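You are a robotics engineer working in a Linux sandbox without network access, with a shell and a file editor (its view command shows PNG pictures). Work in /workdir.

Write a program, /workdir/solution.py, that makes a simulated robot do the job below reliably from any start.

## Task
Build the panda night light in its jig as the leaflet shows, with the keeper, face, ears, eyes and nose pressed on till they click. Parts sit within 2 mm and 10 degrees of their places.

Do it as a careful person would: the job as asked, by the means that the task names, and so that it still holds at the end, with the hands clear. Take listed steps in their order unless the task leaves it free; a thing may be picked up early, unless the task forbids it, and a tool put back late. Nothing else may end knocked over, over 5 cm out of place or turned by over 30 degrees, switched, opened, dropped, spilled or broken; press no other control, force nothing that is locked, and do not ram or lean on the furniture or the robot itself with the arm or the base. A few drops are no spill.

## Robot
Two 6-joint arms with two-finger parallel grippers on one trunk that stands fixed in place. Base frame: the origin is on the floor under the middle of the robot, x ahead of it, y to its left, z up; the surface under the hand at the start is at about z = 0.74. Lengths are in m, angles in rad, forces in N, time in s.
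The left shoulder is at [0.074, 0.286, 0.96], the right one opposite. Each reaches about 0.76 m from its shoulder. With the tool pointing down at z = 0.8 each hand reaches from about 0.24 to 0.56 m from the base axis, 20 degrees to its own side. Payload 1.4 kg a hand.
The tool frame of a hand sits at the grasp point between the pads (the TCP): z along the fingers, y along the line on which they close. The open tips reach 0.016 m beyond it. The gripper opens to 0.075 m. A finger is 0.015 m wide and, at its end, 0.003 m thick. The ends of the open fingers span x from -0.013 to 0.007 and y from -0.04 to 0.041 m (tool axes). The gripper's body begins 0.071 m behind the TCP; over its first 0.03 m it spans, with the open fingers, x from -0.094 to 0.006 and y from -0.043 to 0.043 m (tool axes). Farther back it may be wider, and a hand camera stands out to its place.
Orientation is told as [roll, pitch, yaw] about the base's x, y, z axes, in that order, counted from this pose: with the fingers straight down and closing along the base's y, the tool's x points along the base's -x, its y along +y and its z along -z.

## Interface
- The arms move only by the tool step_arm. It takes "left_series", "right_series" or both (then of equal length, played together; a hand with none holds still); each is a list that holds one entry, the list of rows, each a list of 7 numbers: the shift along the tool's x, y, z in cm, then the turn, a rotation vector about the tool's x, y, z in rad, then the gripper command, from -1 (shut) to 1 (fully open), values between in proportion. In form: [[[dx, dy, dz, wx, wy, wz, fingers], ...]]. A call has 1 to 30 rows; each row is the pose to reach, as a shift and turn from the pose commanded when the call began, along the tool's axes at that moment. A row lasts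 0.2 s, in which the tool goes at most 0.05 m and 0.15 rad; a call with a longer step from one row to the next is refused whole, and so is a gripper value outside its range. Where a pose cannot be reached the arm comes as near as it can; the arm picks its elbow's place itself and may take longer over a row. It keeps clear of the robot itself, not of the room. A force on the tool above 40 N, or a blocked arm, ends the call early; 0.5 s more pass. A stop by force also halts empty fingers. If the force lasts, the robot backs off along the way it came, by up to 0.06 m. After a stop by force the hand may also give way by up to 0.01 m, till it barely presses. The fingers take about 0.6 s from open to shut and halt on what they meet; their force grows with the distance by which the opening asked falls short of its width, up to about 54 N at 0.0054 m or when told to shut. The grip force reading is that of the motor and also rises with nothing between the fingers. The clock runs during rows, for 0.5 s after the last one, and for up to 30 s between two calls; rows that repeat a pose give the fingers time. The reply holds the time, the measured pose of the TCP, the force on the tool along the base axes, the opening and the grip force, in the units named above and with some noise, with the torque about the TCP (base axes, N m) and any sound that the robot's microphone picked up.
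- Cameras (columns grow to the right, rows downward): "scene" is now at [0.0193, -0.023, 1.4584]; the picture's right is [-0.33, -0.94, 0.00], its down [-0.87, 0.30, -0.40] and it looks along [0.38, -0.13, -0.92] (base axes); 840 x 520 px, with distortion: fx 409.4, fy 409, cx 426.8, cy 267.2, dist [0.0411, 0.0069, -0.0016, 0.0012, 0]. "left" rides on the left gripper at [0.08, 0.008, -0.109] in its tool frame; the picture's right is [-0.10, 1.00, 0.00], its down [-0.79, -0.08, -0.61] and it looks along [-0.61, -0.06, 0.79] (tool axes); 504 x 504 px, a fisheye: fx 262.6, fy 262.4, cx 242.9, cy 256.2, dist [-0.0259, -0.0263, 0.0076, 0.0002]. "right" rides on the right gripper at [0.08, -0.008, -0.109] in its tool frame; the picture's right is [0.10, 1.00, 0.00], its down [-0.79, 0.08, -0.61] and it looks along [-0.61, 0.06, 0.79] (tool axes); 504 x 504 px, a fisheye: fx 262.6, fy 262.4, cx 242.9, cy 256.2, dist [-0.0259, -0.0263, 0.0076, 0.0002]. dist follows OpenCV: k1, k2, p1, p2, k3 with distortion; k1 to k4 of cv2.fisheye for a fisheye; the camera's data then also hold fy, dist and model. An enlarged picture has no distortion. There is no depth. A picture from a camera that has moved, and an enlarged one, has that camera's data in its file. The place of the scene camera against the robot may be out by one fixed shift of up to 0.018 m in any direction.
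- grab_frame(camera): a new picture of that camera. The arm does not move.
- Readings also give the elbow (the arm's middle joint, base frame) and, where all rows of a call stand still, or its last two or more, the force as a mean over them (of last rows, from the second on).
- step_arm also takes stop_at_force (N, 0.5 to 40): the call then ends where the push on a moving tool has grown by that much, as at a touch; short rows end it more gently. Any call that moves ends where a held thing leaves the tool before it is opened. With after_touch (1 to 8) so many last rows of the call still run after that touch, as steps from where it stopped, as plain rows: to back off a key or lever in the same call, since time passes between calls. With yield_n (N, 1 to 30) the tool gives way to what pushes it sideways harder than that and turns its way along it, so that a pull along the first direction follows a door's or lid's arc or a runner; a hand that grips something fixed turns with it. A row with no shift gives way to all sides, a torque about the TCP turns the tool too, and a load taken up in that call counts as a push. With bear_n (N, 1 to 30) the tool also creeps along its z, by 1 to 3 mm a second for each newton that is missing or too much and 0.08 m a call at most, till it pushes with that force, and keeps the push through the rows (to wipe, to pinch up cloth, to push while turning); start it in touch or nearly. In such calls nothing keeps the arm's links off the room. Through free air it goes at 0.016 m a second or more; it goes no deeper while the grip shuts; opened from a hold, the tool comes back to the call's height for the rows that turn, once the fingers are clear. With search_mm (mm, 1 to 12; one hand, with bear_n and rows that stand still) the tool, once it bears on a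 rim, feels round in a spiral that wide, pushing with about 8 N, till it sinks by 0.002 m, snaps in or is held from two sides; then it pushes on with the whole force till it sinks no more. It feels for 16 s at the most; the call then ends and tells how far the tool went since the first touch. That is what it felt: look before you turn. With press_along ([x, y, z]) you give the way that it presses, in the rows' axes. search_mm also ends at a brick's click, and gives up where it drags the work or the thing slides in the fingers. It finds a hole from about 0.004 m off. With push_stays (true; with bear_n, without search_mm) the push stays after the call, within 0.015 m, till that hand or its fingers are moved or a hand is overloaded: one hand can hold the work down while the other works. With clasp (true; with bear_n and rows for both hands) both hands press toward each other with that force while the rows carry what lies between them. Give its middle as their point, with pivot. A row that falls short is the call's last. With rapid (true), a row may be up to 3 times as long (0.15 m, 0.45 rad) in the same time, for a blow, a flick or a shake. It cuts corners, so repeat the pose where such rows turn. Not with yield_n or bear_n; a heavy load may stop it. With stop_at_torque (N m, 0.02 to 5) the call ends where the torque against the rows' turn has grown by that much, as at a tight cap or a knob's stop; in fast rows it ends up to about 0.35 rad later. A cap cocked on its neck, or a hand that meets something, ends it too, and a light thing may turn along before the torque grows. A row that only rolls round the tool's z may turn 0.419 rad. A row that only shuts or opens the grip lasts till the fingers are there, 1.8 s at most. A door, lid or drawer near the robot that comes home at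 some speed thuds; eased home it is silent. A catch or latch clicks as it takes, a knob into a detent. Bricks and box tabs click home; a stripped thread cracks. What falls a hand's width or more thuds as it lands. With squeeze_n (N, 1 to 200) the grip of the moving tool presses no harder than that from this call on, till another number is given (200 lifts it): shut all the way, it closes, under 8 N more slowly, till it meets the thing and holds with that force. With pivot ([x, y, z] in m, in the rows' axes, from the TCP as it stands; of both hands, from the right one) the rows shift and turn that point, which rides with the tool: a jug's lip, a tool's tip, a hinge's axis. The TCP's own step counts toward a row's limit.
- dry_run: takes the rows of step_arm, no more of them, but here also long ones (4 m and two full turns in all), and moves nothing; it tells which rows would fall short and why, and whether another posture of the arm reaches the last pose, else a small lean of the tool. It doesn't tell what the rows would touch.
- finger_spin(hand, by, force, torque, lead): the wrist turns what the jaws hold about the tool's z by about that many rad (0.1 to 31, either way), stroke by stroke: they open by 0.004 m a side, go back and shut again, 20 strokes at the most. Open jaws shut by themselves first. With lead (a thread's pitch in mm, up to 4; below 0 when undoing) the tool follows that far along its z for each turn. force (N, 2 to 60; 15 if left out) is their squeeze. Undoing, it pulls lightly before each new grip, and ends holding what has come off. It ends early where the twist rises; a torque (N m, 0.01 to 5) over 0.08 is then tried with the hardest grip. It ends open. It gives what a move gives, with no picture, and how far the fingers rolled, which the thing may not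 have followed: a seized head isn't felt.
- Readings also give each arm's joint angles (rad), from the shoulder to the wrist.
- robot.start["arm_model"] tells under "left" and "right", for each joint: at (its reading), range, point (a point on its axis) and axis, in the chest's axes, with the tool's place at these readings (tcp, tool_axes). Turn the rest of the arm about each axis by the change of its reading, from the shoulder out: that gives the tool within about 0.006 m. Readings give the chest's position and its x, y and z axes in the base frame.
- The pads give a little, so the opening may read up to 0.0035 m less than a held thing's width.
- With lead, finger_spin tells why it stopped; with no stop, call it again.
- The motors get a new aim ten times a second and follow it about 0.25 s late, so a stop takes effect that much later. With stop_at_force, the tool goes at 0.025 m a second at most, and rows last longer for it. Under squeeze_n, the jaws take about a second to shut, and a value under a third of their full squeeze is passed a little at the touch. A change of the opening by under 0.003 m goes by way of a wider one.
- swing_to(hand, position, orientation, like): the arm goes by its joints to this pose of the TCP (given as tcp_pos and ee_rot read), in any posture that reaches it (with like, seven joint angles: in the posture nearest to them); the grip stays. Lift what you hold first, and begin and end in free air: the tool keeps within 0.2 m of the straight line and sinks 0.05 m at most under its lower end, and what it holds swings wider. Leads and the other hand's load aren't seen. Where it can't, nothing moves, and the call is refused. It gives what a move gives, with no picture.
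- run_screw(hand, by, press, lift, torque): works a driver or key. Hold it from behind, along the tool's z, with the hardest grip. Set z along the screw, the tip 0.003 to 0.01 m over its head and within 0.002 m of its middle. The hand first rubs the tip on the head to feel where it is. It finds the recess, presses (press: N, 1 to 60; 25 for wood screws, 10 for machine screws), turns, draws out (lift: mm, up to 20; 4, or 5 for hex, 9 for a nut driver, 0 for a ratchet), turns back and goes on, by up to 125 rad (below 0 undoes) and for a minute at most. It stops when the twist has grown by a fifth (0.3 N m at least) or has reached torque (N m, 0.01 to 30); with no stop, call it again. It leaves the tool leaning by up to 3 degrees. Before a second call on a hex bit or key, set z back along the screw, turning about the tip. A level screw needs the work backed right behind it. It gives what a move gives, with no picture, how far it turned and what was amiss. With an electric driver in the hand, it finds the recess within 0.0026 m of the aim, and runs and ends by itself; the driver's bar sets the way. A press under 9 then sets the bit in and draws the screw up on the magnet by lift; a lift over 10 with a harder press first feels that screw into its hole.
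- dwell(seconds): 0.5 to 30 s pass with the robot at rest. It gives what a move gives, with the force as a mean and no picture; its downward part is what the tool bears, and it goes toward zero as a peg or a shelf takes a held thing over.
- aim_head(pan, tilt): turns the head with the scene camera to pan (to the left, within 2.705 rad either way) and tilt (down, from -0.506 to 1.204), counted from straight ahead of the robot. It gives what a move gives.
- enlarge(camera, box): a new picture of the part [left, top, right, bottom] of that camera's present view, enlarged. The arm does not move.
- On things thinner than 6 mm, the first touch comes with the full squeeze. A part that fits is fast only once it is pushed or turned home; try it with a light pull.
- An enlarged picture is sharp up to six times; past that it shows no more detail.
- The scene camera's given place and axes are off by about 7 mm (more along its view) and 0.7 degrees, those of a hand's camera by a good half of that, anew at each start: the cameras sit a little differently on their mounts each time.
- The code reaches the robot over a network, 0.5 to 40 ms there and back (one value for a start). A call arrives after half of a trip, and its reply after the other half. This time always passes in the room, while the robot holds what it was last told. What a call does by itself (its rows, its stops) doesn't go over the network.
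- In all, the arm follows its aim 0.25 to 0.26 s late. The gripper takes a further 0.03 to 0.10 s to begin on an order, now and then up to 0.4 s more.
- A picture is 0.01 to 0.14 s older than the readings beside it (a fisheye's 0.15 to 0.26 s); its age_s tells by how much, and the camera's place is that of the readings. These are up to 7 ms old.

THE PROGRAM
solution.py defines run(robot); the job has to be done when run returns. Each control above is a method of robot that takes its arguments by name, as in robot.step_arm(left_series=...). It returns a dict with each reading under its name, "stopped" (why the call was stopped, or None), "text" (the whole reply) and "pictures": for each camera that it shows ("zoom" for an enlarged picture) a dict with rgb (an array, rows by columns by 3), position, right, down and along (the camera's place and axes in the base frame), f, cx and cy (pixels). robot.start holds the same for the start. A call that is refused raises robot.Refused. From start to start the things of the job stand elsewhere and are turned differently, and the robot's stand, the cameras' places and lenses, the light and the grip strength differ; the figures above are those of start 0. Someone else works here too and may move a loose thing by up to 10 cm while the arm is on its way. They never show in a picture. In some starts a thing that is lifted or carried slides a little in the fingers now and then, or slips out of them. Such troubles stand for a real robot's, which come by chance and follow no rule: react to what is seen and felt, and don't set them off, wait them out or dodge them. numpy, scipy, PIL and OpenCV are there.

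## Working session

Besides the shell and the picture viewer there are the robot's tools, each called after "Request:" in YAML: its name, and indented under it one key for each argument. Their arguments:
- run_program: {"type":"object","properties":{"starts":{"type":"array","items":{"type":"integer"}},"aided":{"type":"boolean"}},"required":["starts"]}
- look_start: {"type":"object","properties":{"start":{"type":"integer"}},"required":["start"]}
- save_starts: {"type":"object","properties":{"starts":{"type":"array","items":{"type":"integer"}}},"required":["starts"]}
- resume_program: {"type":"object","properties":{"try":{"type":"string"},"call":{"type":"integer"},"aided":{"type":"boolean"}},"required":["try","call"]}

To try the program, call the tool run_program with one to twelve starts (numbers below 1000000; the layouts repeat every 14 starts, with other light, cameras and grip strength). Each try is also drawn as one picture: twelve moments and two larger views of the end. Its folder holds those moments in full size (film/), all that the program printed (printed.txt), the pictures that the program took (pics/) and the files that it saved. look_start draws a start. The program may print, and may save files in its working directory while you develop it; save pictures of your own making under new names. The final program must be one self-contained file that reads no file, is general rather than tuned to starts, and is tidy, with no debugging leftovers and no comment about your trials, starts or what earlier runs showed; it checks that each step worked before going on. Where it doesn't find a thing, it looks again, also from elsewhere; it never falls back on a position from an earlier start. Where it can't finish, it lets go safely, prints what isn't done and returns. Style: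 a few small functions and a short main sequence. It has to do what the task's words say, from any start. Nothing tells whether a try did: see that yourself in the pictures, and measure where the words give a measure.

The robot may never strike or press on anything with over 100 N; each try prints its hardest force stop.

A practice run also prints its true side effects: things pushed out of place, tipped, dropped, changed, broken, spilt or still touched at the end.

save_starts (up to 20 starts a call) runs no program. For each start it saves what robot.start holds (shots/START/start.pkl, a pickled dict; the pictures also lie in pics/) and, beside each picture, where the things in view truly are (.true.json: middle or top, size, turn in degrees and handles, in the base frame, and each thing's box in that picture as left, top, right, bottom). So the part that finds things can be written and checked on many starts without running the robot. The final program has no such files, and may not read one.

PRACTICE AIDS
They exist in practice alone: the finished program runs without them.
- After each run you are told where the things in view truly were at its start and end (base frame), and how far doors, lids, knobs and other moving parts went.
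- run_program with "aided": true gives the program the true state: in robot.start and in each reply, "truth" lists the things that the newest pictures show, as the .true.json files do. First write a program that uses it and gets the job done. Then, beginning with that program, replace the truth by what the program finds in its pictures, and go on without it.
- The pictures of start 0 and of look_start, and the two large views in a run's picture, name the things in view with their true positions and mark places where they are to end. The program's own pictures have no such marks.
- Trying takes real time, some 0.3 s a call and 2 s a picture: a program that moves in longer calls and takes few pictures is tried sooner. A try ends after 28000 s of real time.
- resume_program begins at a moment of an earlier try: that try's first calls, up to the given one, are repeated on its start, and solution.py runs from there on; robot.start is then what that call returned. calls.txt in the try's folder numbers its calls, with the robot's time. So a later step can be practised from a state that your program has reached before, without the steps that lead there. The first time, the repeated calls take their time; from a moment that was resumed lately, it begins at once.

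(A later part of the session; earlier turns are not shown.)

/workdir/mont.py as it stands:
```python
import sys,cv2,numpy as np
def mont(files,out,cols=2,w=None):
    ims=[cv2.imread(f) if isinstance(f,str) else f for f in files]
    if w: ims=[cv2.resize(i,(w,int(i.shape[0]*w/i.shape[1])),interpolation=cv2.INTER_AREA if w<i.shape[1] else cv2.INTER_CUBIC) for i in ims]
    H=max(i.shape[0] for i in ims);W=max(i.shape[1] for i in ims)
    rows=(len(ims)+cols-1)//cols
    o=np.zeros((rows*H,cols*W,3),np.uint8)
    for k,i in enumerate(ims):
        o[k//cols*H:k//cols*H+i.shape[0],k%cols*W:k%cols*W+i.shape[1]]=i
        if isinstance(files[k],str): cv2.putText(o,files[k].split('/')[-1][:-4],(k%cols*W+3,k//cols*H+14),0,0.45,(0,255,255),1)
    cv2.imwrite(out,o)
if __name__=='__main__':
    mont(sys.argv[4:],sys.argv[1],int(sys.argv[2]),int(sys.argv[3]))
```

```bash
cd /workdir && cat src/g_job.py src/z_dev.py src/x_run.py src/y_main.py build.sh
```

```text
# ---------------------------------------------------------------- looking round

LOOKOUTS = [(-150, -20), (80, -20), (-150, -220), (80, -190), (-150, 170), (80, 170), (-40, -230), (-50, 0)]
PUSHES = (14, 18, 22, 25)  # N
PITCHES = (0, 8, -8, 16, -16)  # degrees by which a part may have turned between the pads
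PROBES = (0, 0, 0, 1, -1, 0, 2, -2, 0, 1, -1, 3, -3, 0)  # mm along the line of sight, where a picture tells least


def is_seated(kind, part, seat, ray):
    """Whether a part is in its seat, but for the click; along the line of sight a picture tells less than across it."""
    off = diff(part, seat)
    across = np.cross(off[:3] - Z * np.clip(off[2], 0, 2 * MM) * kind.snaps, ray)
    return (norm(across) < (2 if kind.snaps else 1.4) * MM and off[2] < 3.5 * MM
            and norm(off[3:]) * kind.shape.radius < 2.4 * MM)


def miss(kind, part, seat):
    """How far a part's lowest point is from the mouth of its seat."""
    tip = Z * kind.shape.corners[:, 2].min()
    return carry(part, tip) - carry(seat, tip + Z * kind.entry)


def misjudged(off, ray):
    """The error along the line of sight that makes a touching part seem off the surface."""
    return ray * np.clip(off[2] * ray[2] / (ray[2] ** 2 + 0.07), -3.5 * MM, 3.5 * MM)


class Job:
    def __init__(self, robot):
        self.robot = Listener(robot)
        self.arms = [Arm(self.robot, side) for side in ("left", "right")]
        self.lens = self.eye = self.bench = None
        self.in_vain = []

    def prepare(self):
        for arm in self.arms:
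            arm.swing(self.home(arm))
        self.find_bench()
        self.survey()
        for arm in self.arms:
            self.calibrate(arm)

    def home(self, arm):
        return arm.chain.inverse(pose((0.2, 0.4 if arm.side == "left" else -0.4, 1.02), DOWN))[0]

    def other(self, arm):
        return self.arms[arm is self.arms[0]]

    def travel(self, arm, q, opening=0.075):
        """Moves an arm clear of things, once the other one is out of its way."""
        self.retire(self.other(arm))
        self.follow(arm, q, opening)

    def follow(self, arm, q, opening):
        way = np.repeat(route(self.bench, arm, q, opening), 2, axis=0)
        if abs(opening - arm.opening) > 5 * MM:
            arm.opening = min(opening, arm.opening)
            arm.play(way[:2])
        arm.opening = opening
        arm.play(way, 0.025 if arm.load else 0.04)

    def retire(self, arm):
        if norm(arm.aim - self.home(arm)) > 0.01:
            self.follow(arm, self.home(arm), arm.opening)
            arm.swing(self.home(arm))

    def park(self):
        for arm in self.arms:
            self.retire(arm)

    def scene(self, point, radius):
        picture = enlarge(self.robot, "scene", self.lens, carry(inv(self.eye), point), radius)
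        return View(picture, self.eye)

    def find_bench(self):
        """Finds the jig and the leaflet; from here on, the jig sets the frame in which all is placed."""
        for pan in (0, 0.3, -0.3):
            self.robot.aim_head(pan=pan, tilt=0.98)
            self.lens = self.robot.grab_frame(camera="scene")["pictures"]["scene"]
            self.eye = camera_pose(self.lens)
            whole, shifts = View(self.lens, self.eye), grid(span(0.22, 0.004), span(0.28, 0.004), [0])
            T = max((whole.sweep(JIG, pose((0.44, 0, 0.772)) @ turn(Z, a * DEG), shifts, 4 * MM)
                     for a in span(24, 12)), key=lambda s: s[0])[1]
            view = self.scene(T[:3, 3], 0.08)
            T = view.sweep(JIG, T, view.around(T, 10 * MM, 24 * MM, MM), 2 * MM)[1]
            share, T = view.fit(JIG, T, spread(10, 15, 1, 6), reaches=(3, 3, 2, 2, 1.4, 1, 0.7, 0.5, 0.5))
            if share > 0.5:
                break
        else:
            raise Trouble("the jig is not to be seen")
        jig = pose(T[:3, 3]) @ turn(Z, rotvec(T[:3, :3])[2])
        self.eye = whole.camera = jig @ inv(T) @ self.eye
        shifts = grid(span(0.08, 0.004), span(0.1, 0.005), [0])
        leaflet = max((whole.sweep(LEAFLET, jig @ spot(150, 0, TABLE) @ turn(Z, a * DEG), shifts, 6 * MM)
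                       for a in span(12, 2)), key=lambda s: s[0])[1]
        self.bench = Bench(jig, leaflet)
        say('jig', share, mm(diff(T, np.eye(4))))

    def calibrate(self, arm):
        """Finds the fingertips in the hand's camera, then learns the arm's errors from views of the jig."""
        jig, seen, been, good = self.bench.jig, [], [], 0
        for _ in range(11):
            if good:
                q = outlooks(self.bench, arm)
                q = q[cdist(q, been, "seuclidean", V=[0.25, 0.25, 0.25, 1, 1, 3]).min(1).argmax()]
            else:
                q = arm.joints(vantage(self.bench, [arm], carry(jig, Z * 0.01), 0.085, seen)[1])[0]
            seen, been = seen + [carry(arm.tool(q), arm.mount[:3, 3])], been + [q]
            try:
                self.travel(arm, q)
            except Trouble as trouble:
                say('TROUBLE', trouble)
                self.retire(arm)
                continue
            if not good:
                self.find_fingers(arm)
            view, wide = arm.look(jig[:3, 3], 0.095), 1.2 if good > 2 else 2.5
            shifts = view.around(jig, 14 * MM * wide, 10 * MM * wide, 1.5 * MM)
            T = max((view.sweep(JIG, jig @ turn(Z, a * DEG), shifts, 2.5 * MM) for a in span(2 * wide, 4)),
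                    key=lambda s: s[0])[1]
            share, T = view.fit(JIG, T, spread(20, 20, 5, 5), reaches=(4, 3, 3, 2, 2, 1.4, 1, 0.7, 0.5, 0.35, 0.25))
            say('cal', arm.side, round(share, 2), mm(diff(T, jig)))
            if share > 0.52:
                arm.learn(T, jig)
                good += 1
            if good == 7:
                break
        if good < 4:
            raise Trouble(f"the {arm.side} hand's camera does not find the jig")
        q = arm.chain.inverse(pose((0.22, 0, 0.85), DOWN))[0]
        self.bench.place_plate(diff(arm.tool(q), arm.chain.forward(q))[:3])
        say(arm.error * 1e3, self.bench.plate)

    def find_fingers(self, arm):
        view = View(arm.look(carry(arm.tool(), Z * 0.008), 0.058).picture, arm.mount)
        tips, T = fingers(arm.gap, FINGER[:5]), np.eye(4)
        T = view.sweep(tips, T, view.around(T, 11 * MM, 12 * MM, 0.6 * MM), 0.8 * MM)[1]
        share, T = view.fit(tips, T, spread(5, 5, 0.01, 0.01), reaches=(1, 0.7, 0.5, 0.35, 0.25))
        say('fingers', share, T[:3, 3] / MM); show('fingers', view, [(tips, T)])
        if share > 0.5:
            arm.mount = pose(-T[:3, 3]) @ arm.mount

    def survey(self):
        """Clears the view and lists the loose parts that the head's camera sees."""
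        self.park()
        self.bench.loose = []
        return self.sightings(self.scene(carry(self.bench.jig, np.array([-10, -20, MAT]) * MM), 0.21))

    def scan(self, place):
        """Lists more loose parts, which a hand's camera sees round a place."""
        point = carry(self.bench.jig, np.array([*place, MAT]) * MM)
        arm, T = vantage(self.bench, self.arms, point, 0.12, slant=12, ahead=52)
        self.travel(arm, arm.joints(T)[0])
        view = arm.look(point, 0.17)
        view.covers = [(HAND, arm.tool())]
        show('scan', view, [(JIG, self.bench.jig)])
        return self.sightings(view)

    def sightings(self, view):
        """Notes the parts in a view that are not known yet; returns them as (paint, place, area)."""
        bench, found = self.bench, []
        for paint, point, area in sorted(bench.blobs(view), key=lambda b: b[2]):
            local = carry(inv(bench.jig), point) / MM
            if any(beside(p, local) < 3 for p in bench.loose):
                continue
            if paint == "pink" and area < 60:
                if not bench.has(FACES):
                    match, T = bench.identify(view, FACES, point, 0.032)
                    if match > 0.45:
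                        found.append(("white", carry(T, FACE.middle), FACES.area))
                        bench.loose.append(bench.prism(FACES, T))
            elif area > (100 if paint == "black" else 25):
                top = (bench.ground(point)[0] - bench.jig[2, 3]) / MM + {"gold": 9, "green": 12}.get(paint, 17)
                found.append((paint, point, area))
                if beside(FITTINGS[2], local) > 0:
                    bench.loose.append((*local[:2], *[np.sqrt(area / np.pi)] * 3, top, 0))
        say('seen', *[f"{p}{(carry(inv(bench.jig), q)[:2] / MM).round().astype(int).tolist()}{a:.0f}" for p, q, a in found])
        return found

    def watch(self, point, radius, seen=(), slant=48):
        """A close view of a place from one of the hands."""
        arm, T = vantage(self.bench, self.arms, point, 0.028 + radius * 0.6, seen, slant)
        self.travel(arm, arm.joints(T)[0])
        return arm.look(point, radius)

    def inspect(self, kind, point):
        """The pose of a part of this kind near a point, or None if there is none."""
        seen, best = [], (0.58, None)
        for _ in range(3):
            view = self.watch(point, kind.shape.radius + 0.022, seen)
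            seen.append(view.camera[:3, 3])
            alike = [EARS, EYES] if kind.paint == "black" else [kind]
            match, T, winner = max(((*self.bench.identify(view, k, point, 0.014), k) for k in alike), key=lambda f: f[0])
            say('inspect', winner.name, round(match, 2), (inv(self.bench.jig) @ T)[:3, 3] / MM, 'tilt', round(np.arccos(T[2, 2] * .99999) / DEG)); show('inspect', view, [(winner.shape, T, self.bench.covers())])
            if match > best[0]:
                best = match, T if winner is kind else None
            if match > 0.7 or match < 0.2 * len(seen):
                break
        return best[1]

    def find(self, kind):
        """Looks for a part with the head's camera, then with the hands' cameras from all round."""
        for place in [None, *LOOKOUTS]:
            found = [s for s in (self.scan(place) if place else self.survey()) if s[0] == kind.paint]
            for _, point, _ in sorted(found, key=lambda s: abs(np.log(s[2] / kind.area))):
                if not any(k is kind and norm(point - p) < 8 * MM for k, p in self.in_vain):
                    T = self.inspect(kind, point)
                    if T is not None:
                        return T
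                    self.in_vain.append((kind, point))
        self.in_vain = []
        raise Trouble(f"the {kind.name} is not to be found")

    # ------------------------------------------------------------ handling

    def opening(self, hand, width, skip, plays=(16, 12, 9, 7, 5, 3.5)):
        """The gap that leaves the fingers most room between a part and what stands round it."""
        gaps = np.minimum(width + np.array(plays) * MM, 0.075)
        clear = self.bench.clearance(hand_at(np.array([hand] * len(gaps)), gaps), BALLS[:, 3], skip).min(1)
        return gaps[np.argmax(np.minimum(clear, (gaps - width) / 2 / MM))]

    def arrive(self, arm, hand, above, opening=0):
        """Brings a hand to rest above a pose, ready to come down on it."""
        arm.prepare(hand)
        self.travel(arm, arm.joints(lifted(hand, above + STROKE))[0], opening)
        arm.hover(lifted(hand, above), 1.2 * MM)

    def confirm(self, kind, move):
        """Looks again at a part from just above it; returns its pose as the hand's camera has it now."""
        covers, T = self.bench.covers(), move.part
        view = move.arm.look(carry(T, kind.shape.middle), kind.shape.radius + 0.016)
        match, now = view.locate(kind, T, view.around(T, 7 * MM, 3 * MM, 0.7 * MM), spread(2.5, 1.6, 1.5, 4), covers)
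        say('  pick', round(match, 2), mm(diff(now, T)), move.arm.opening); show('pick', view, [(kind.shape, now, covers)])
        if match < 0.42 or norm(diff(now, T)[3:]) > 12 * DEG:
            raise Trouble(f"the {kind.name} is not where it was")
        return now

    def pick(self, kind, move):
        arm, hand = move.arm, move.hand
        above = carry(move.part, kind.shape.corners)[:, 2].max() - carry(hand, Z * 0.016)[2] + 7 * MM
        self.arrive(arm, hand, above, self.opening(hand, move.width, carry(move.part, kind.shape.middle)))
        now = self.confirm(kind, move)
        hand = now @ inv(move.part) @ hand
        if norm(arm.descend(hand, free=False)[:2]) > 2.5 * MM:
            say('  slide', diff(hand, arm.tool())[:3] / MM)
            arm.slide(hand)
        left = diff(hand, arm.tool())[:3] @ hand[:3, :3] / MM
        say('  left', left)
        if (abs(left - Z) > (3.5, 3.5, 4)).any():
            arm.rise(above)
            raise Trouble(f"the fingers do not get round the {kind.name}")
        held = inv(hand) @ now
        held[[0, 2], 3] = (inv(arm.tool()) @ now)[[0, 2], 3]
        arm.relax()
        arm.grip(0, squeeze_n=45)
        arm.load = kind, held
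        arm.rise(0.025)
        say('  gap', arm.gap, move.width, arm.reply[arm.side + '_gripper_force'])
        self.check_grip(move)
        if kind is BLADES and move.way == "seat":  # its bright stem shows better here than in the white shell
            self.grasped(arm, arm.look(carry(arm.tool() @ held, BLADE.middle), 0.05), PITCHES)

    def check_grip(self, move):
        least = move.width / 2 if move.way == "out" else move.width - 4 * MM
        if not least < move.arm.gap < move.width + (4 if move.way == "out" else 2) * MM:
            raise Trouble("the part is not firmly between the fingers")

    def grasped(self, arm, view, pitches):
        """Notes how the held part lies in the fingers. If it may have slid there, these turns are tried too."""
        kind, held = arm.load
        close = View(view.picture, arm.mount, [(fingers(arm.gap + MM, FINGER), np.eye(4))])
        give = np.array([0.8 * MM, 0.5 * MM, 0.8 * MM, 0.7 * DEG, (3 if any(pitches) else 1.5) * DEG, 0.7 * DEG])
        best, middle = close.fit(kind.shape, held, give, reaches=FINE)[1], pose(carry(held, kind.shape.middle))
        match = close.match(kind, best)
        for pitch in pitches:
            if match < (0.52 if pitch else 0.72):
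                T = middle @ turn(Y, pitch * DEG) @ inv(middle) @ held
                shifts = close.around(T, 6.5 * MM, 0, 0.3 * MM)
                T = close.sweep(kind.shape, T, shifts[abs(shifts[:, 1]) < MM], 0.6 * MM, paint=kind.paint)[1]
                T = close.fit(kind.shape, T, give, reaches=FINE)[1]
                if close.match(kind, T) > max(0.5, match + 0.1):
                    best, match = T, close.match(kind, T)
        say('  held', round(match, 2), mm(diff(best, held)))
        arm.load = kind, best
        if any(pitches) and match < 0.42:
            show('askew', view, [(kind.shape, arm.tool() @ arm.load[1])])
            raise Trouble(f"the {kind.name} is askew in the fingers")

    def seat_in(self, view, seat, covers):
        """Where a view shows the seat of a part."""
        jig, closed = self.bench.jig, self.bench.has(FACES)
        covers = [*covers, *((kind.shape, T) for kind, T in self.bench.built if kind.round or not closed)]
        coarse, fine = (HEAD, HEAD) if closed else (JIG, SHELL)
        T = view.sweep(coarse, jig, view.around(jig, 7 * MM, 3 * MM, 0.7 * MM), 1.2 * MM, covers)[1]
        share, T = view.fit(coarse, T, spread(3, 3, 2.5 if closed else 1, 1.5), covers=covers)
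        share2, T = view.fit(fine, T, spread(1, 0.5, 0.3, 1), covers=covers, reaches=FINE)
        SEEN[:] = [(fine, T, covers)], [share, share2]
        if share < 0.3:
            show('lost', view, SEEN[0]); say('  lost', share, share2)
            raise Trouble("the work is not to be seen in the jig")
        return T @ inv(jig) @ seat

    def sight(self, kind, move, pitches=()):
        """Looks at the held part over the work: its pose, its seat, and the way to the camera."""
        arm = move.arm
        self.check_grip(move)
        view = arm.look((move.end[:3, 3] + carry(self.bench.jig, Z * 0.02)) / 2, 0.06 if kind is FACES else 0.05)
        self.grasped(arm, view, pitches)
        part = arm.tool() @ arm.load[1]
        seat = self.seat_in(view, move.end, [(kind.shape, part)])
        say('  sight', np.array(SEEN[1]), 'seat', mm(diff(seat, move.end)), 'part', mm(diff(part, seat))); show('sight', view, [(kind.shape, part)] + SEEN[0])
        return part, seat, unit(view.camera[:3, 3] - part[:3, 3])

    def entry(self, kind, move, pitches=PITCHES):
        """The pose of the hand at which the held part is about to enter its seat."""
        return pose(Z * kind.entry) @ self.sight(kind, move, pitches)[1] @ inv(move.arm.load[1])

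    def feel(self, kind, move):
        """Touches the held part's peg down on the face; returns by how much the camera misjudges its distance."""
        arm, jig = move.arm, self.bench.jig
        flat = np.clip(carry(inv(jig), move.end[:3, 3]) / MM - 7.5 * X, (-18, -20, 30.4), (16, 20, 30.4))
        move = move._replace(end=pose(carry(jig, flat * MM), move.end[:3, :3]))
        self.arrive(arm, pose(Z * kind.entry) @ move.end @ inv(arm.load[1]), 0.007)
        arm.descend(self.entry(kind, move), free=False, beyond=6 * MM)
        arm.relax()
        part, seat, ray = self.sight(kind, move)
        arm.rise(0.012)
        return misjudged(miss(kind, part, seat), ray)

    def insert(self, kind, move):
        """Sets the held part into its seat; after a miss, what the touch showed corrects the aim.
        An ear's tab tips under a push, so an ear is only slipped in."""
        arm = move.arm
        shift = felt = self.feel(kind, move) if kind.round else np.zeros(3)
        self.arrive(arm, pose(shift + Z * kind.entry) @ move.end @ inv(arm.load[1]), 0.007)
        for k, probe in enumerate(PROBES):
            if k % 4 == 0:
                entry = self.entry(kind, move, (0,) if kind is BLADES and k < 8 else PITCHES)
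            probe = unit(entry[:3, :3] @ (arm.mount - arm.load[1])[:3, 3]) * [1, 1, 0] * probe * MM
            hand = pose(shift + probe) @ entry
            arm.descend(hand, free=False, beyond=4.5 * MM if kind is EARS else min(kind.entry + 4 * MM, 13 * MM))
            depth = (hand - arm.tool())[2, 3]
            if kind is BLADES and depth > 2.6 * MM:
                arm.slide(pose(-Z * (kind.entry + 3 * MM)) @ hand)
            if kind.push and (kind is not BLADES or depth > 2.6 * MM):
                arm.press(kind.push + k / 2)
            say('  PECK', k, 'depth %.1f %.1f' % (depth / MM, (hand - arm.tool())[2, 3] / MM), 'shift', shift / MM)
            if self.robot.clicks:
                return
            arm.relax()
            part, seat, ray = self.sight(kind, move)
            off = miss(kind, part, seat)
            if is_seated(kind, pose(-felt) @ part, seat, ray) or kind is BLADES and off[2] < -6 * MM:
                return arm.press(*PUSHES * (kind in (KEEPERS, FACES)))
            if off[2] > -4 * MM:
                bias = misjudged(off, ray)
                shift = (shift - (off - bias - probe) * (0.8 if k == 0 else 0.55)) * [1, 1, 0] + Z * bias[2]
            arm.rise(0.008 - off[2])
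            if norm(shift[:2]) > 7 * MM:
                shift = felt
            if k % 4 == 3:
                arm.hover(pose(shift + Z * 0.007) @ entry, MM)
        raise Trouble(f"the {kind.name} does not go in")

    def seat(self, kind, move):
        """Brings the held part to its seat and lets go of it there."""
        self.insert(kind, move)
        self.release(move.arm)

    def thumb(self, kind, seat):
        """Presses a part home with the fingertips."""
        arm, hand, gap = plan_press(self.bench, self.arms, kind, seat)
        self.arrive(arm, hand, 0.012, gap)
        view = arm.look((seat[:3, 3] + carry(self.bench.jig, Z * 0.02)) / 2, 0.05)
        there = self.seat_in(view, seat, [(kind.shape, seat)])
        say('  thumb', arm.side, hand[:3, 2], mm(diff(there, seat))); show('thumb', view, [(kind.shape, there)] + SEEN[0])
        hand = pose((there - seat)[:3, 3]) @ hand
        left = arm.descend(hand, free=False, beyond=4 * MM)
        say('  left', left[:3] / MM)
        arm.press(10, *PUSHES, lever=(there - hand)[:3, 3] * [0.3, 0.3, 0])
        show('pressed', arm.look((seat[:3, 3] + carry(self.bench.jig, Z * 0.02)) / 2, 0.05), [(kind.shape, there)] + SEEN[0])
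        arm.rise(0.025)

    def sits(self, kind, seat):
        """Whether a hand's camera shows a part in its seat."""
        view = self.watch(carry(seat, Z * 0.008), 0.05, slant=33)
        there = self.seat_in(view, seat, [(kind.shape, seat)])
        covers = [(HOLLOW_JIG, there @ inv(seat) @ self.bench.jig)]
        match, T = view.locate(kind, there, view.around(there, 4 * MM, 0, 0.5 * MM), spread(2, 2, 3, 3), covers)
        say('  sits', round(match, 2), mm(diff(T, there))); show('sits', view, [(kind.shape, T, covers)] + SEEN[0])
        return match > 0.45 and is_seated(kind, T, there, unit(view.camera[:3, 3] - T[:3, 3]))

    def is_home(self, kind, move):
        """Whether a part has clicked or, if it is one that does not, lies in its seat."""
        for _ in range(3):
            if self.robot.clicks:
                return True
            if not self.sits(kind, move.end):
                return False
            if not kind.snaps:
                return True
            self.thumb(kind, move.end)
        return bool(self.robot.clicks)

    def release(self, arm):
        kind, held = arm.load
        if not (kind.round and self.robot.clicks):  # a peg would pop out again as the arm springs back
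            arm.relax()
        arm.grip(self.opening(arm.tool(), arm.gap + MM, carry(arm.tool() @ held, kind.shape.middle), (6, 4.5, 3)))
        arm.load = None
        arm.rise(0.025)

    def set_down(self, arm, end):
        hand = end @ inv(arm.load[1])
        self.arrive(arm, hand, 0.007)
        arm.descend(lifted(hand, -0.001), free=False)
        self.release(arm)

    def recover(self):
        """After a trouble: takes both hands back, which makes their aim sure again, and lays down what they hold."""
        for arm in self.arms:
            if arm.load and (self.robot.clicks or arm.gap < MM):
                self.release(arm)
            elif arm.load:
                arm.rise(0.025)
            self.retire(arm)
            if arm.load:
                self.set_down(arm, plan_drop(self.bench, arm))

    def perform(self, kind, move):
        """Makes one move; returns where the part lies then, if that is on the bench."""
        self.pick(kind, move)
        if move.way == "seat":
            return self.seat(kind, move)
        self.set_down(move.arm, move.end)
        return self.inspect(kind, carry(move.end, kind.shape.middle))

    def install(self, kind, place):
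        """Brings a part to its seat, by way of the mat where it has to be turned upright."""
        seat, T, move, failed, troubled, self.robot.clicks = self.bench.jig @ place, None, None, [], False, 0
        for _ in range(12):
            try:
                if troubled:
                    self.recover()
                troubled = False
                if move and move.way == "seat" and self.is_home(kind, move):
                    say('DONE', kind.name, self.robot.clicks, move.arm.reply['time'])
                    return self.bench.built.append((kind, seat))
                move = plan_move(self.bench, self.arms, kind, self.find(kind) if T is None else T, seat, failed)
                say('PLAN', kind.name, round(move.cost, 1), move.arm.side, move.way, 'lean', np.arccos(-.99999 * np.array([move.hand[2, 2], (move.end @ inv(move.part) @ move.hand)[2, 2]])) / DEG, 'grip', (inv(move.hand) @ move.part)[:3, 3] / MM, move.width, 'endtilt', round(np.arccos(move.end[2, 2] * .99999) / DEG), 't', move.arm.reply['time'])
                T = self.perform(kind, move)
            except Trouble as trouble:
                say('TROUBLE', trouble)
                T, failed, troubled = None, failed + [move.hand if move else np.eye(4)], True
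            if len(failed) > 3: break
        raise Trouble(f"the {kind.name} is not in")

    def tighten(self):
        """Presses the ears, the eyes and the nose once more, if one of them may have popped out."""
        for kind, seat in self.bench.built:
            if kind.round and self.robot.loosened:
                self.robot.clicks = 0
                self.thumb(kind, seat)
import pickle, time, traceback
np.set_printoptions(precision=2, suppress=True, linewidth=200)
LOG, SEEN = [], []
def slim(r): return {a: b for a, b in r.items() if a not in ("pictures", "truth", "arm_model")}
def mm(d): return np.r_[d[:3] / MM, d[3:] / DEG]
def draw(v, items, z=2, gain=1):
    im = cv2.resize(np.clip(v.image[..., ::-1] * float(gain), 0, 255).astype(np.uint8), None, fx=z, fy=z, interpolation=cv2.INTER_CUBIC)
    for k, it in enumerate(items):
        for p in v.edges(*it)[1]: cv2.circle(im, tuple(int(x) for x in ((p + .5) * z - .5) * 16), 16, [(0, 0, 255), (0, 255, 0), (255, 0, 255), (255, 255, 0)][k % 4], -1, cv2.LINE_AA, 4)
    return im

class TimeUp(BaseException): pass
CAP = 3200
def say(*a): print(*a, flush=True)
def TRACE(arm):
    r = arm.reply
    if r['time'] > CAP: raise TimeUp()
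    for line in r['text'].split('\n'):
        if not line.startswith(('time', 'left_', 'right_', 'chest', 'head', 'truth')) and line.strip() and 'joints allow' not in line and 'so far' not in line and r['time'] > 0: say('   text', r['time'], line[:150])
SHOT = [0]
def show(tag, v, items):
    SHOT[0] += 1; name = f'v{SHOT[0]:03d}_{tag}'
    im = draw(v, items, 1.5, 1.2); cv2.putText(im, name, (4, 22), 0, .8, (0, 255, 255), 2); cv2.imwrite(name + '.jpg', im)
    pickle.dump((v.picture, v.camera, [it[1] for it in items]), open(name + '.pkl', 'wb'))
import sys, os
def keep(job, k):
    arms = [{a: v for a, v in vars(arm).items() if a in ('mount', 'told_mount', 'error', 'doubt', 'drag', 'aim', 'opening', 'lens')} for arm in job.arms]
    b = job.bench
    pickle.dump(dict(arms=arms, lens=job.lens, eye=job.eye, jig=b.jig, leaflet=b.leaflet, plate=b.plate, time=max(a.reply['time'] for a in job.arms)), open(f'state{k}.pkl', 'wb'))
def restore(job, f, k):
    s = pickle.load(open(f, 'rb')); job.lens, job.eye = s['lens'], s['eye']
    job.bench = Bench(s['jig'], s['leaflet']); job.bench.plate = s['plate']
    job.bench.built = [(kind, s['jig'] @ place) for kind, place in STEPS[:k]]
    for arm, d in zip(job.arms, s['arms']): vars(arm).update(d)
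class Tap:
    def __init__(self, robot): self.robot, self.start, self.Refused, self.file = robot, robot.start, robot.Refused, open('tap.pkl', 'wb')
    def __getattr__(self, name):
        def call(**a):
            r = getattr(self.robot, name)(**a); pickle.dump((name, a, slim(r), r.get('truth'), time.process_time()), self.file); self.file.flush(); return r
        return call
def run(robot):
    out = sys.stdout; sys.stdout = open('log.txt', 'w'); bad = []
    try:
        tap, first = Tap(robot), 0
        if robot.start.get('time', 1) > 0:
            import glob
            s = os.getcwd().split('start')[-1].split('_')[0]; tap.start = pickle.load(open(f'/workdir/shots/{s}/start.pkl', 'rb'))
            job = Job(tap); now = robot.start['time']
            f = min(glob.glob(f'/workdir/runs/*_start{s}/state*.pkl'), key=lambda f: abs(pickle.load(open(f, 'rb'))['time'] - now))
            first = int(f[-5]); restore(job, f, first); say('resumed', f, now)
            for arm in job.arms: arm.note(robot.start)
        else:
            job = Job(tap)
            job.prepare()
        for k, (kind, place) in list(enumerate(STEPS))[first:]:
            keep(job, k)
            try:
                job.install(kind, place)
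            except Trouble as t:
                say('GAVE UP', t); bad.append(kind.name); job.recover()
                if kind is FACES or len(bad) > 1: break
        job.tighten(); job.park()
    except (Exception, TimeUp):
        traceback.print_exc(file=sys.stdout); print(traceback.format_exc()[-200:], file=out)
    print('not in:', bad, file=out)
def run(robot):
    job = Job(robot)
    for kind, place in STEPS:
        job.install(kind, place)
#!/bin/bash
# build.sh [extra files]: solution.py from the library and the given dev files
cd /workdir; cat src/[a-w]_*.py "$@" > solution.py; python3 -c "import ast;ast.parse(open('solution.py').read())"
```

```bash
cd /workdir && head -90 runs/037_start43/log.txt | cut -c1-200; ls runs/037_start43 | grep jpg | head -40
```

```text
jig 0.7272417741472799 [443.83  -6.23 773.67  -0.77  -0.11  -0.26]
seen white[26, -182]4000 gold[9, 96]72 gold[9, 134]75 pink[-158, 15]129 black[49, 140]203 black[78, -48]230 orange[84, 53]434 black[-122, -185]437 green[-72, 129]1901
fingers 0.6348847863517413 [1.53 2.16 0.05]
cal left 0.71 [-9.74 -4.13  0.22 -1.62  0.81  0.88]
cal left 0.77 [-1.73  2.96 -3.66 -0.01  0.37  0.18]
cal left 0.69 [ 1.31 -6.12  4.54 -0.26 -1.15  0.24]
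cal left 0.75 [ 3.44  1.15  2.6  -0.66 -0.52  0.49]
cal left 0.66 [ 1.28 -0.16 -1.36  0.37  1.23 -0.2 ]
cal left 0.76 [-0.18 -0.5   0.34 -0.17 -0.44 -0.08]
cal left 0.57 [  1.26 -20.46   1.25  -5.75   0.81   1.24]
[ -3.89  62.5  -11.53   3.75  11.18 -34.29   5.38  -3.09   9.76  -1.79 -37.9    6.35   1.55  -4.47   1.87   8.48  -4.14   4.7 ] (np.float64(-373.166852507857), np.float64(5.007964738727158), 100, 440,
fingers 0.6814209202983025 [-1.53 -3.26 -1.56]
cal right 0.42 [-7.99 -3.6  -1.8   0.12  0.09 -2.65]
fingers 0.6687688417053268 [ 0.03  0.   -0.04]
cal right 0.36 [-14.73 -12.82  -6.29  -2.72   0.39  -1.92]
fingers 0.67919437268701 [-0.04 -0.01 -0.06]
cal right 0.36 [  0.05 -10.08  -9.04  -3.4    1.9   -4.46]
fingers 0.6716079394398695 [0.03 0.02 0.04]
cal right 0.43 [-7.05 -4.33 -4.63 -0.05  1.46 -1.82]
fingers 0.6544052963783668 [-0.02 -0.02  0.04]
cal right 0.36 [-14.19 -15.4   -1.11  -3.46   2.43  -0.64]
fingers 0.6584784463588864 [-0.04  0.01 -0.05]
cal right 0.54 [-12.83 -24.87   0.67  -4.67   0.81  -0.75]
cal right 0.55 [3.69 1.66 7.65 0.27 0.47 0.47]
cal right 0.53 [ 8.7   0.97 11.82 -0.18 -0.37  1.08]
cal right 0.6 [-3.33 -3.01  3.33 -1.72  0.93 -0.37]
cal right 0.58 [-0.88 -0.51 -1.63 -0.74  1.02  0.64]
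cal right 0.23 [-8.99 22.04 -4.08 -1.36 -1.14 -2.  ]
[-11.16 -28.79  25.73 -30.34   0.83 -33.12   2.13  16.68  -7.88  68.59  -0.4  -10.58   1.97  -0.3   -1.82  -3.62   4.41  -0.79] (np.float64(-377.4716421610018), np.float64(23.52599964766071), 100, 440
seen white[26, -182]4000 gold[9, 96]75 gold[9, 134]75 pink[-158, 15]129 black[49, 140]202 black[78, -48]212 black[-122, -186]433 orange[84, 53]434 green[-72, 129]1897
inspect blade 0.78 [  2.68 137.47  -0.35] tilt 0
PLAN blade 3.1 left seat lean [14.98 15.  ] grip [ 0.04  0.   18.86] 0.0058 endtilt 0 t 167.4
  pick 0.79 [ 0.8   0.06  0.74  0.75  0.2  -0.63] 0.012799999999999999
  left [-0.29  0.23 -0.47]
  gap 0.0051 0.0058 44.6
  held 0.74 [-0.24  0.05 -0.09  0.33  0.41  0.1 ]
  held 0.81 [-0.04  0.23  0.1   0.83  0.38 -0.07]
  lost 0.25501522126820003 0.1848583123913215
TROUBLE the work is not to be seen in the jig
  sits 0.0 [-1.73 -1.04 -0.36  0.18  0.29  0.84]
seen white[26, -182]4000 gold[-66, 38]46 gold[9, 96]74 pink[-158, 15]129 black[49, 140]198 black[78, -49]218 orange[84, 53]433 black[-122, -185]438 green[-72, 129]1896
inspect blade 0.75 [  9.15 101.09  -1.5 ] tilt 0
PLAN blade 8.3 left seat lean [14.95 15.  ] grip [ 3.04  0.   18.86] 0.01 endtilt 0 t 281.9
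  pick 0.83 [-6.32  0.17 -0.45  0.13  1.48 -2.14] 0.026000000000000002
  left [ 0.49 -0.11 -0.78]
  gap 0.009 0.01 46.1
  held 0.87 [-0.07 -0.25 -0.21  0.89 -1.57 -0.12]
  held 0.68 [ 0.02  0.14  0.02 -0.18 -0.12 -0.  ]
  sight [0.34 0.46] seat [-4.46 -0.25 -0.82 -1.23 -0.06 -0.91] part [ 5.51 -1.62 26.46  1.13 -0.23  0.94]
  press 8.0 z 793.2 [-0.1, 0.9, 12.5]
  PECK 0 depth 13.3 18.9 shift [0. 0. 0.]
  held 0.28 [-0.03  0.27 -0.06  0.28  0.58 -0.02]
  lost 0.2614783156472349 0.28057930740656883
TROUBLE the work is not to be seen in the jig
  sits 0.0 [-3.15 -1.35 -1.    0.24  0.14  1.32]
seen white[26, -182]4000 gold[-85, 12]48 gold[-65, 39]48 pink[-158, 15]129 black[49, 140]203 black[78, -49]224 orange[84, 53]433 black[-122, -185]443 green[-72, 129]1902
inspect blade 1.05 [-72.83  38.41 -17.47] tilt 90
PLAN blade 44.4 left mat lean [0.26 0.26] grip [ 3.  0. 15.] 0.01 endtilt 90 t 407.3
  pick 1.05 [ 3.   -1.46  0.14 -1.65  0.56  0.12] 0.026000000000000002
  left [0.31 0.61 4.92]
  gap 0.0 0.01 40.0
TROUBLE the part is not firmly between the fingers
seen white[26, -182]4000 gold[-65, 39]47 gold[-85, 12]48 pink[-158, 15]129 black[49, 140]196 black[78, -49]227 orange[84, 53]434 black[-122, -185]438 green[-72, 129]1898
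inspect blade 1.04 [-92.51  15.87 -17.97] tilt 90
PLAN blade 44.8 left mat lean [7.54 7.5 ] grip [-4.97  0.   14.48] 0.01 endtilt 90 t 483.7
  pick 1.1 [ 2.91  4.77 -0.5   2.79 -1.71  0.07] 0.026000000000000002
  left [0.15 0.14 0.01]
  gap 0.0089 0.01 37.4
inspect blade 0.95 [-34.08 177.4  -16.37] tilt 90
PLAN blade 24.4 right seat lean [52.33 37.5 ] grip [-0.44 -0.   18.17] 0.01 endtilt 0 t 158.8
  pick 0.17 [ 2.45 -2.56  5.08 -0.11  0.57  1.2 ] 0.0135
TROUBLE the blade is not where it was
GAVE UP the blade is not in
seen white[26, -182]4000 gold[-65, 39]47 gold[-34, 175]67 pink[-158, 15]129 black[49, 140]203 black[78, -49]223 black[-122, -186]434 orange[84, 53]434 green[-73, 128]1909
inspect blade 0.96 [-34.88 178.66 -16.98] tilt 90
PLAN blade 24.5 right seat lean [52.33 37.5 ] grip [-0.44  0.   18.17] 0.01 endtilt 0 t 635.1
  pick 0.1 [ 2.38 -3.06  4.51 -0.04  0.15  1.14] 0.0135
TROUBLE the blade is not where it was
  sits 0.0 [-0.11 -3.41  1.03  1.02  0.25  0.95]
seen white[26, -182]4000 gold[-65, 39]46 gold[-34, 174]71 pink[-158, 15]129 black[48, 140]203 black[78, -49]223 black[-122, -186]428 orange[84, 53]433 green[-76, 124]2166
inspect blade 0.96 [-34.22 177.57 -16.66] tilt 90
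PLAN blade 31.3 right seat lean [52.33 37.5 ] grip [-0.44 -0.   18.17] 0.01 endtilt 0 t 703.7
  pick 0.05 [ 1.65 -5.49  0.56  0.13  0.07  1.37] 0.0135
TROUBLE the blade is not where it was
  sits 0.0 [ 0.01 -3.23  0.99  0.97  0.34  1.08]
seen white[26, -182]4000 gold[-66, 39]49 gold[-34, 174]65 pink[-158, 15]129 black[48, 140]204 black[78, -49]227 black[-122, -186]426 orange[84, 53]433 green[-77, 121]1905
inspect blade 0.96 [-34.8  178.67 -17.29] tilt 90
PLAN blade 34.8 left mat lean [7.62 7.5 ] grip [-7.97  0.   14.48] 0.01 endtilt 90 t 803.5
  pick 1.12 [-1.78 -3.07  0.17 -1.4   1.68  0.13] 0.015
  left [ 0.19 -0.3   1.42]
v001_fingers.jpg
v002_fingers.jpg
v003_fingers.jpg
v004_fingers.jpg
v005_fingers.jpg
v006_fingers.jpg
v007_fingers.jpg
v008_inspect.jpg
v009_pick.jpg
v010_lost.jpg
v011_sits.jpg
v012_inspect.jpg
v013_pick.jpg
v014_sight.jpg
v015_lost.jpg
v016_sits.jpg
v017_inspect.jpg
v018_pick.jpg
v019_inspect.jpg
v020_pick.jpg
v021_inspect.jpg
v022_pick.jpg
v023_inspect.jpg
v024_pick.jpg
v025_sits.jpg
v026_inspect.jpg
v027_pick.jpg
v028_sits.jpg
v029_inspect.jpg
v030_pick.jpg
v031_inspect.jpg
v032_pick.jpg
v033_sits.jpg
v034_inspect.jpg
v035_pick.jpg
```

```bash
cd /workdir && R=runs/037_start43; python3 mont.py m.png 3 640 $R/v010_lost.jpg $R/v011_sits.jpg $R/v014_sight.jpg $R/v015_lost.jpg $R/v020_pick.jpg $R/v002_fingers.jpg; ls $R/pics | head -40
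```

```text
000_left.json
000_left.png
000_right.json
000_right.png
000_scene.json
000_scene.png
004_scene.json
004_scene.png
005_zoom.json
005_zoom.png
006_zoom.json
006_zoom.png
009_zoom.json
009_zoom.png
010_zoom.json
010_zoom.png
013_zoom.json
013_zoom.png
017_zoom.json
017_zoom.png
021_zoom.json
021_zoom.png
024_zoom.json
024_zoom.png
027_zoom.json
027_zoom.png
031_zoom.json
031_zoom.png
037_zoom.json
037_zoom.png
038_zoom.json
038_zoom.png
041_zoom.json
041_zoom.png
042_zoom.json
042_zoom.png
045_zoom.json
045_zoom.png
046_zoom.json
046_zoom.png
```

View /workdir/m.png

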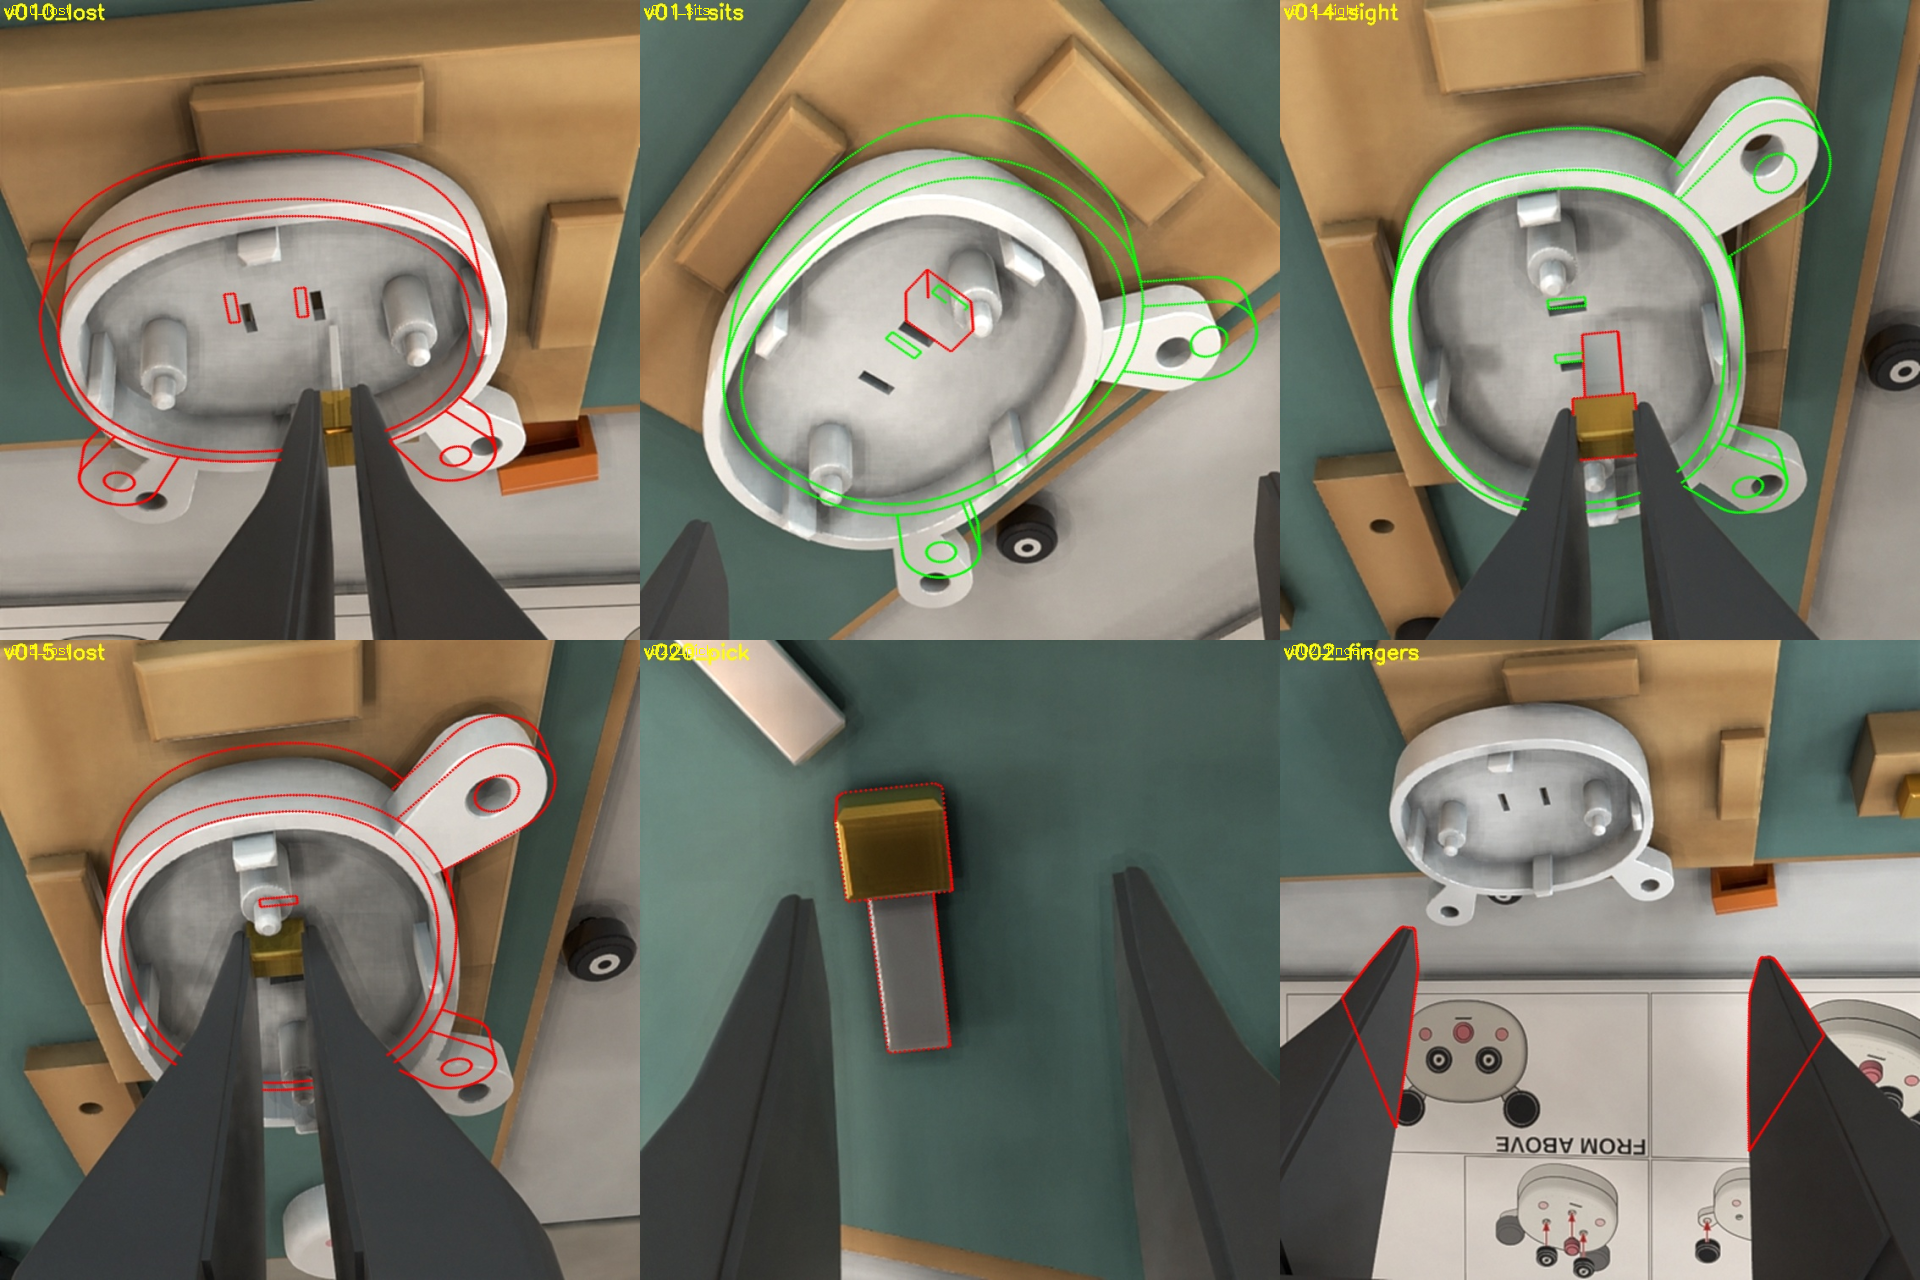

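```bash
cd /workdir && cat tb.py t25.py t41.py; sed -n 1,75p runs/037_start43/calls.txt | cut -c1-150; for r in runs/03[0-7]_*/; do echo $r $(grep '^cal' $r/log.txt | awk '{printf "%s%s ", substr($2,1,1), $3}'); done
```

```text
import pickle,sys,collections
def taps(run):
    f=open(f'runs/{run}/tap.pkl','rb')
    while True:
        try: yield pickle.load(f)
        except EOFError: return
if __name__=='__main__':
  for run in sys.argv[1:]:
    t=0;c=None;acc=collections.Counter();n=collections.Counter(); cpu=0
    for name,a,r,truth,pt in taps(run):
        d=0 if c is None else pt-c; c=pt; cpu+=d; n[name]+=1
        if name=='step_arm': acc['rows']+=len([v for k,v in a.items() if 'series' in k][0][0])
        if 'time' in r: acc[name]+=r['time']-t; t=r['time']
    print(run,'t',t,'cpu %.0f'%cpu,dict(n),{k:round(v) for k,v in acc.items()})
from t8 import *
def state(run,k):
    s=pickle.load(open(f'runs/{run}/state{k}.pkl','rb'))
    class R: start=pickle.load(open(f'shots/0/start.pkl','rb'))
    arms=[Arm(R,side) for side in('left','right')]
    for arm,d in zip(arms,s['arms']): vars(arm).update(d)
    B=Bench(s['jig'],s['leaflet']); B.plate=s['plate']; B.built=[(kind,s['jig']@place) for kind,place in STEPS[:k]]
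    return B,arms
if __name__=='__main__':
  B,arms=state('028_start40',9)
  for f in sorted(glob.glob('runs/028_start40/v0[78]*.pkl'))[3:12]:
    pic,cam,Ts=pickle.load(open(f,'rb'))
    a=min(arms,key=lambda a:abs(a.lens['f']-0)*0+norm(a.tool(a.chain.inverse(camera_pose(pic)@inv(a.told_mount))[0])@a.mount-cam))
    H=cam@inv(a.mount); L=inv(B.jig)@H
    balls=limb_at(a,H[None],.02); cl=np.array([B.clearance(balls[:,[i]],RADII[[i]],None,60)[0] for i in range(len(RADII))])
    hd=(apart(FACE_PRISMS[0],carry(inv(B.jig),balls[0])/MM)-RADII); i=hd.argmin()
    print(f[-16:-4],a.side,L[:3,3]/MM,'z',L[:3,2],'x',L[:3,0],'head',hd.min().round(),i-len(RADII))
from t25 import *
for run,f,d,gap in (('032_start59','v006_sight',[-0.09,0.13,0.52,0.51,8.71,0.05],.0051),('028_start44',None,[0.4,0.31,1.04,0.71,8.16,0.05],.0051)):
    B,arms=state(run,0); a=arms[0]
    f=f or sorted(glob.glob(f'runs/{run}/v*_sight.pkl'))[0].split('/')[-1][:-4]
    pic,cam,Ts=pickle.load(open(f'runs/{run}/{f}.pkl','rb'))
    best=inv(cam@inv(a.mount))@Ts[0]; held=nudge(best,-np.array(d)*np.repeat([MM,DEG],3)); kind=BLADES
    close=View(pic,a.mount,[(fingers(gap+MM,FINGER),np.eye(4))]); give=np.array([0.8*MM,0.5*MM,0.8*MM,0.7*DEG,3*DEG,0.7*DEG])
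    T=close.fit(kind.shape,held,give,reaches=FINE)[1]; print(run,round(close.match(kind,T),2),mm(diff(T,held))); middle=pose(carry(held,kind.shape.middle))
    for pitch in (0,8,-8):
        T=middle@turn(Y,pitch*DEG)@inv(middle)@held; sh=close.around(T,6.5*MM,0,.3*MM)
        T=close.sweep(kind.shape,T,sh[abs(sh[:,1])<MM],.6*MM,paint=kind.paint)[1]; T=close.fit(kind.shape,T,give,reaches=FINE)[1]; print(pitch,round(close.match(kind,T),2),mm(diff(T,held)))
    ims=[draw(close,[(BLADE,X_)],3,1.3)[450:1150,550:1000] for X_ in (held,best)]+[draw(close,[],3,1.3)[450:1150,550:1000]]
    cv2.imwrite(run+'.png',np.hstack(ims))
1 1.4 s swing_to
2 2.7 s swing_to
3 3.8 s aim_head
4 3.8 s grab_frame
5 5.9 s enlarge
6 6.8 s enlarge
7 15.6 s step_arm
8 15.7 s enlarge
9 16.0 s enlarge
10 23.4 s step_arm
11 23.5 s enlarge
12 31.9 s step_arm
13 34.9 s step_arm
14 34.9 s enlarge
15 43.0 s step_arm
16 47.8 s step_arm
17 47.8 s enlarge
18 52.9 s step_arm
19 52.9 s enlarge
20 58.1 s step_arm
21 58.2 s enlarge
22 65.2 s step_arm
23 67.7 s step_arm
24 67.7 s enlarge
25 74.3 s step_arm
26 75.0 s swing_to
27 80.4 s step_arm
28 80.4 s enlarge
29 80.8 s enlarge
30 87.0 s step_arm
31 87.1 s enlarge
32 87.4 s enlarge
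33 92.4 s step_arm
34 92.4 s enlarge
35 92.6 s enlarge
36 98.6 s step_arm
37 98.7 s enlarge
38 99.1 s enlarge
39 107.0 s step_arm
40 109.9 s step_arm
41 110.0 s enlarge
42 110.4 s enlarge
43 114.9 s step_arm
44 114.9 s enlarge
45 115.4 s enlarge
46 119.4 s step_arm
47 119.4 s enlarge
48 127.3 s step_arm
49 129.0 s step_arm
50 129.0 s enlarge
51 133.3 s step_arm
52 133.3 s enlarge
53 140.4 s step_arm
54 144.5 s step_arm
55 144.5 s enlarge
56 151.6 s step_arm
57 153.2 s step_arm
58 153.2 s enlarge
59 158.1 s step_arm
60 158.8 s swing_to
61 158.9 s enlarge
62 167.4 s step_arm
63 167.4 s enlarge
64 174.2 s step_arm
65 179.1 s step_arm
66 183.1 s step_arm
67 187.4 s step_arm
68 191.8 s step_arm
69 191.8 s enlarge
70 196.4 s step_arm
71 197.4 s step_arm
72 199.1 s step_arm
73 200.8 s step_arm
74 200.9 s enlarge
75 204.0 s step_arm
runs/030_start28/ l0.65 l0.66 l0.7 l0.68 l0.64 l0.66 l0.72 r0.64 r0.67 r0.71 r0.67 r0.77 r0.74 r0.67
runs/030_start41/ l0.71 l0.72 l0.74 l0.78 l0.68 l0.69 l0.79 r0.68 r0.73 r0.74 r0.64 r0.7 r0.8 r0.81
runs/030_start45/ l0.74 l0.83 l0.83 l0.79 l0.79 l0.7 l0.72 r0.68 r0.77 r0.76 r0.71 r0.68 r0.78 r0.65
runs/030_start49/ l0.76 l0.7 l0.71 l0.74 l0.76 l0.69 l0.8 r0.68 r0.7 r0.74 r0.65 r0.68 r0.79 r0.78
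runs/031_start0/
runs/032_start42/ l0.66 l0.67 l0.7 l0.65 l0.68 l0.7 l0.74 r0.71 r0.8 r0.74 r0.7 r0.78 r0.7 r0.78
runs/032_start55/ l0.7 l0.69 l0.69 l0.63 l0.64 l0.77 l0.59 r0.7 r0.74 r0.73 r0.67 r0.74 r0.81 r0.66
runs/032_start59/ l0.6 l0.66 l0.46 l0.66 l0.62 l0.64 l0.63 l0.76 r0.52 r0.69 r0.75 r0.79 r0.7 r0.68 r0.65 r0.81
runs/032_start63/ l0.6 l0.65 l0.67 l0.73 l0.57 l0.61 l0.74 r0.72 r0.74 r0.66 r0.75 r0.75 r0.79 r0.68
runs/033_start0/
runs/035_start42/
runs/036_start63/
runs/037_start43/ l0.71 l0.77 l0.69 l0.75 l0.66 l0.76 l0.57 r0.42 r0.36 r0.36 r0.43 r0.36 r0.54 r0.55 r0.53 r0.6 r0.58 r0.23
runs/037_start48/ l0.68 l0.63 l0.74 l0.63 l0.71 l0.73 l0.79 r0.62 r0.58 r0.69 r0.55 r0.75 r0.73 r0.74
runs/037_start52/ l0.63 l0.7 l0.65 l0.77 l0.65 l0.65 l0.67 r0.7 r0.7 r0.76 r0.68 r0.68 r0.84 r0.77
runs/037_start53/ l0.71 l0.76 l0.74 l0.81 l0.69 l0.64 l0.68 r0.69 r0.52 r0.78 r0.71 r0.72 r0.61 r0.68 r0.63
```

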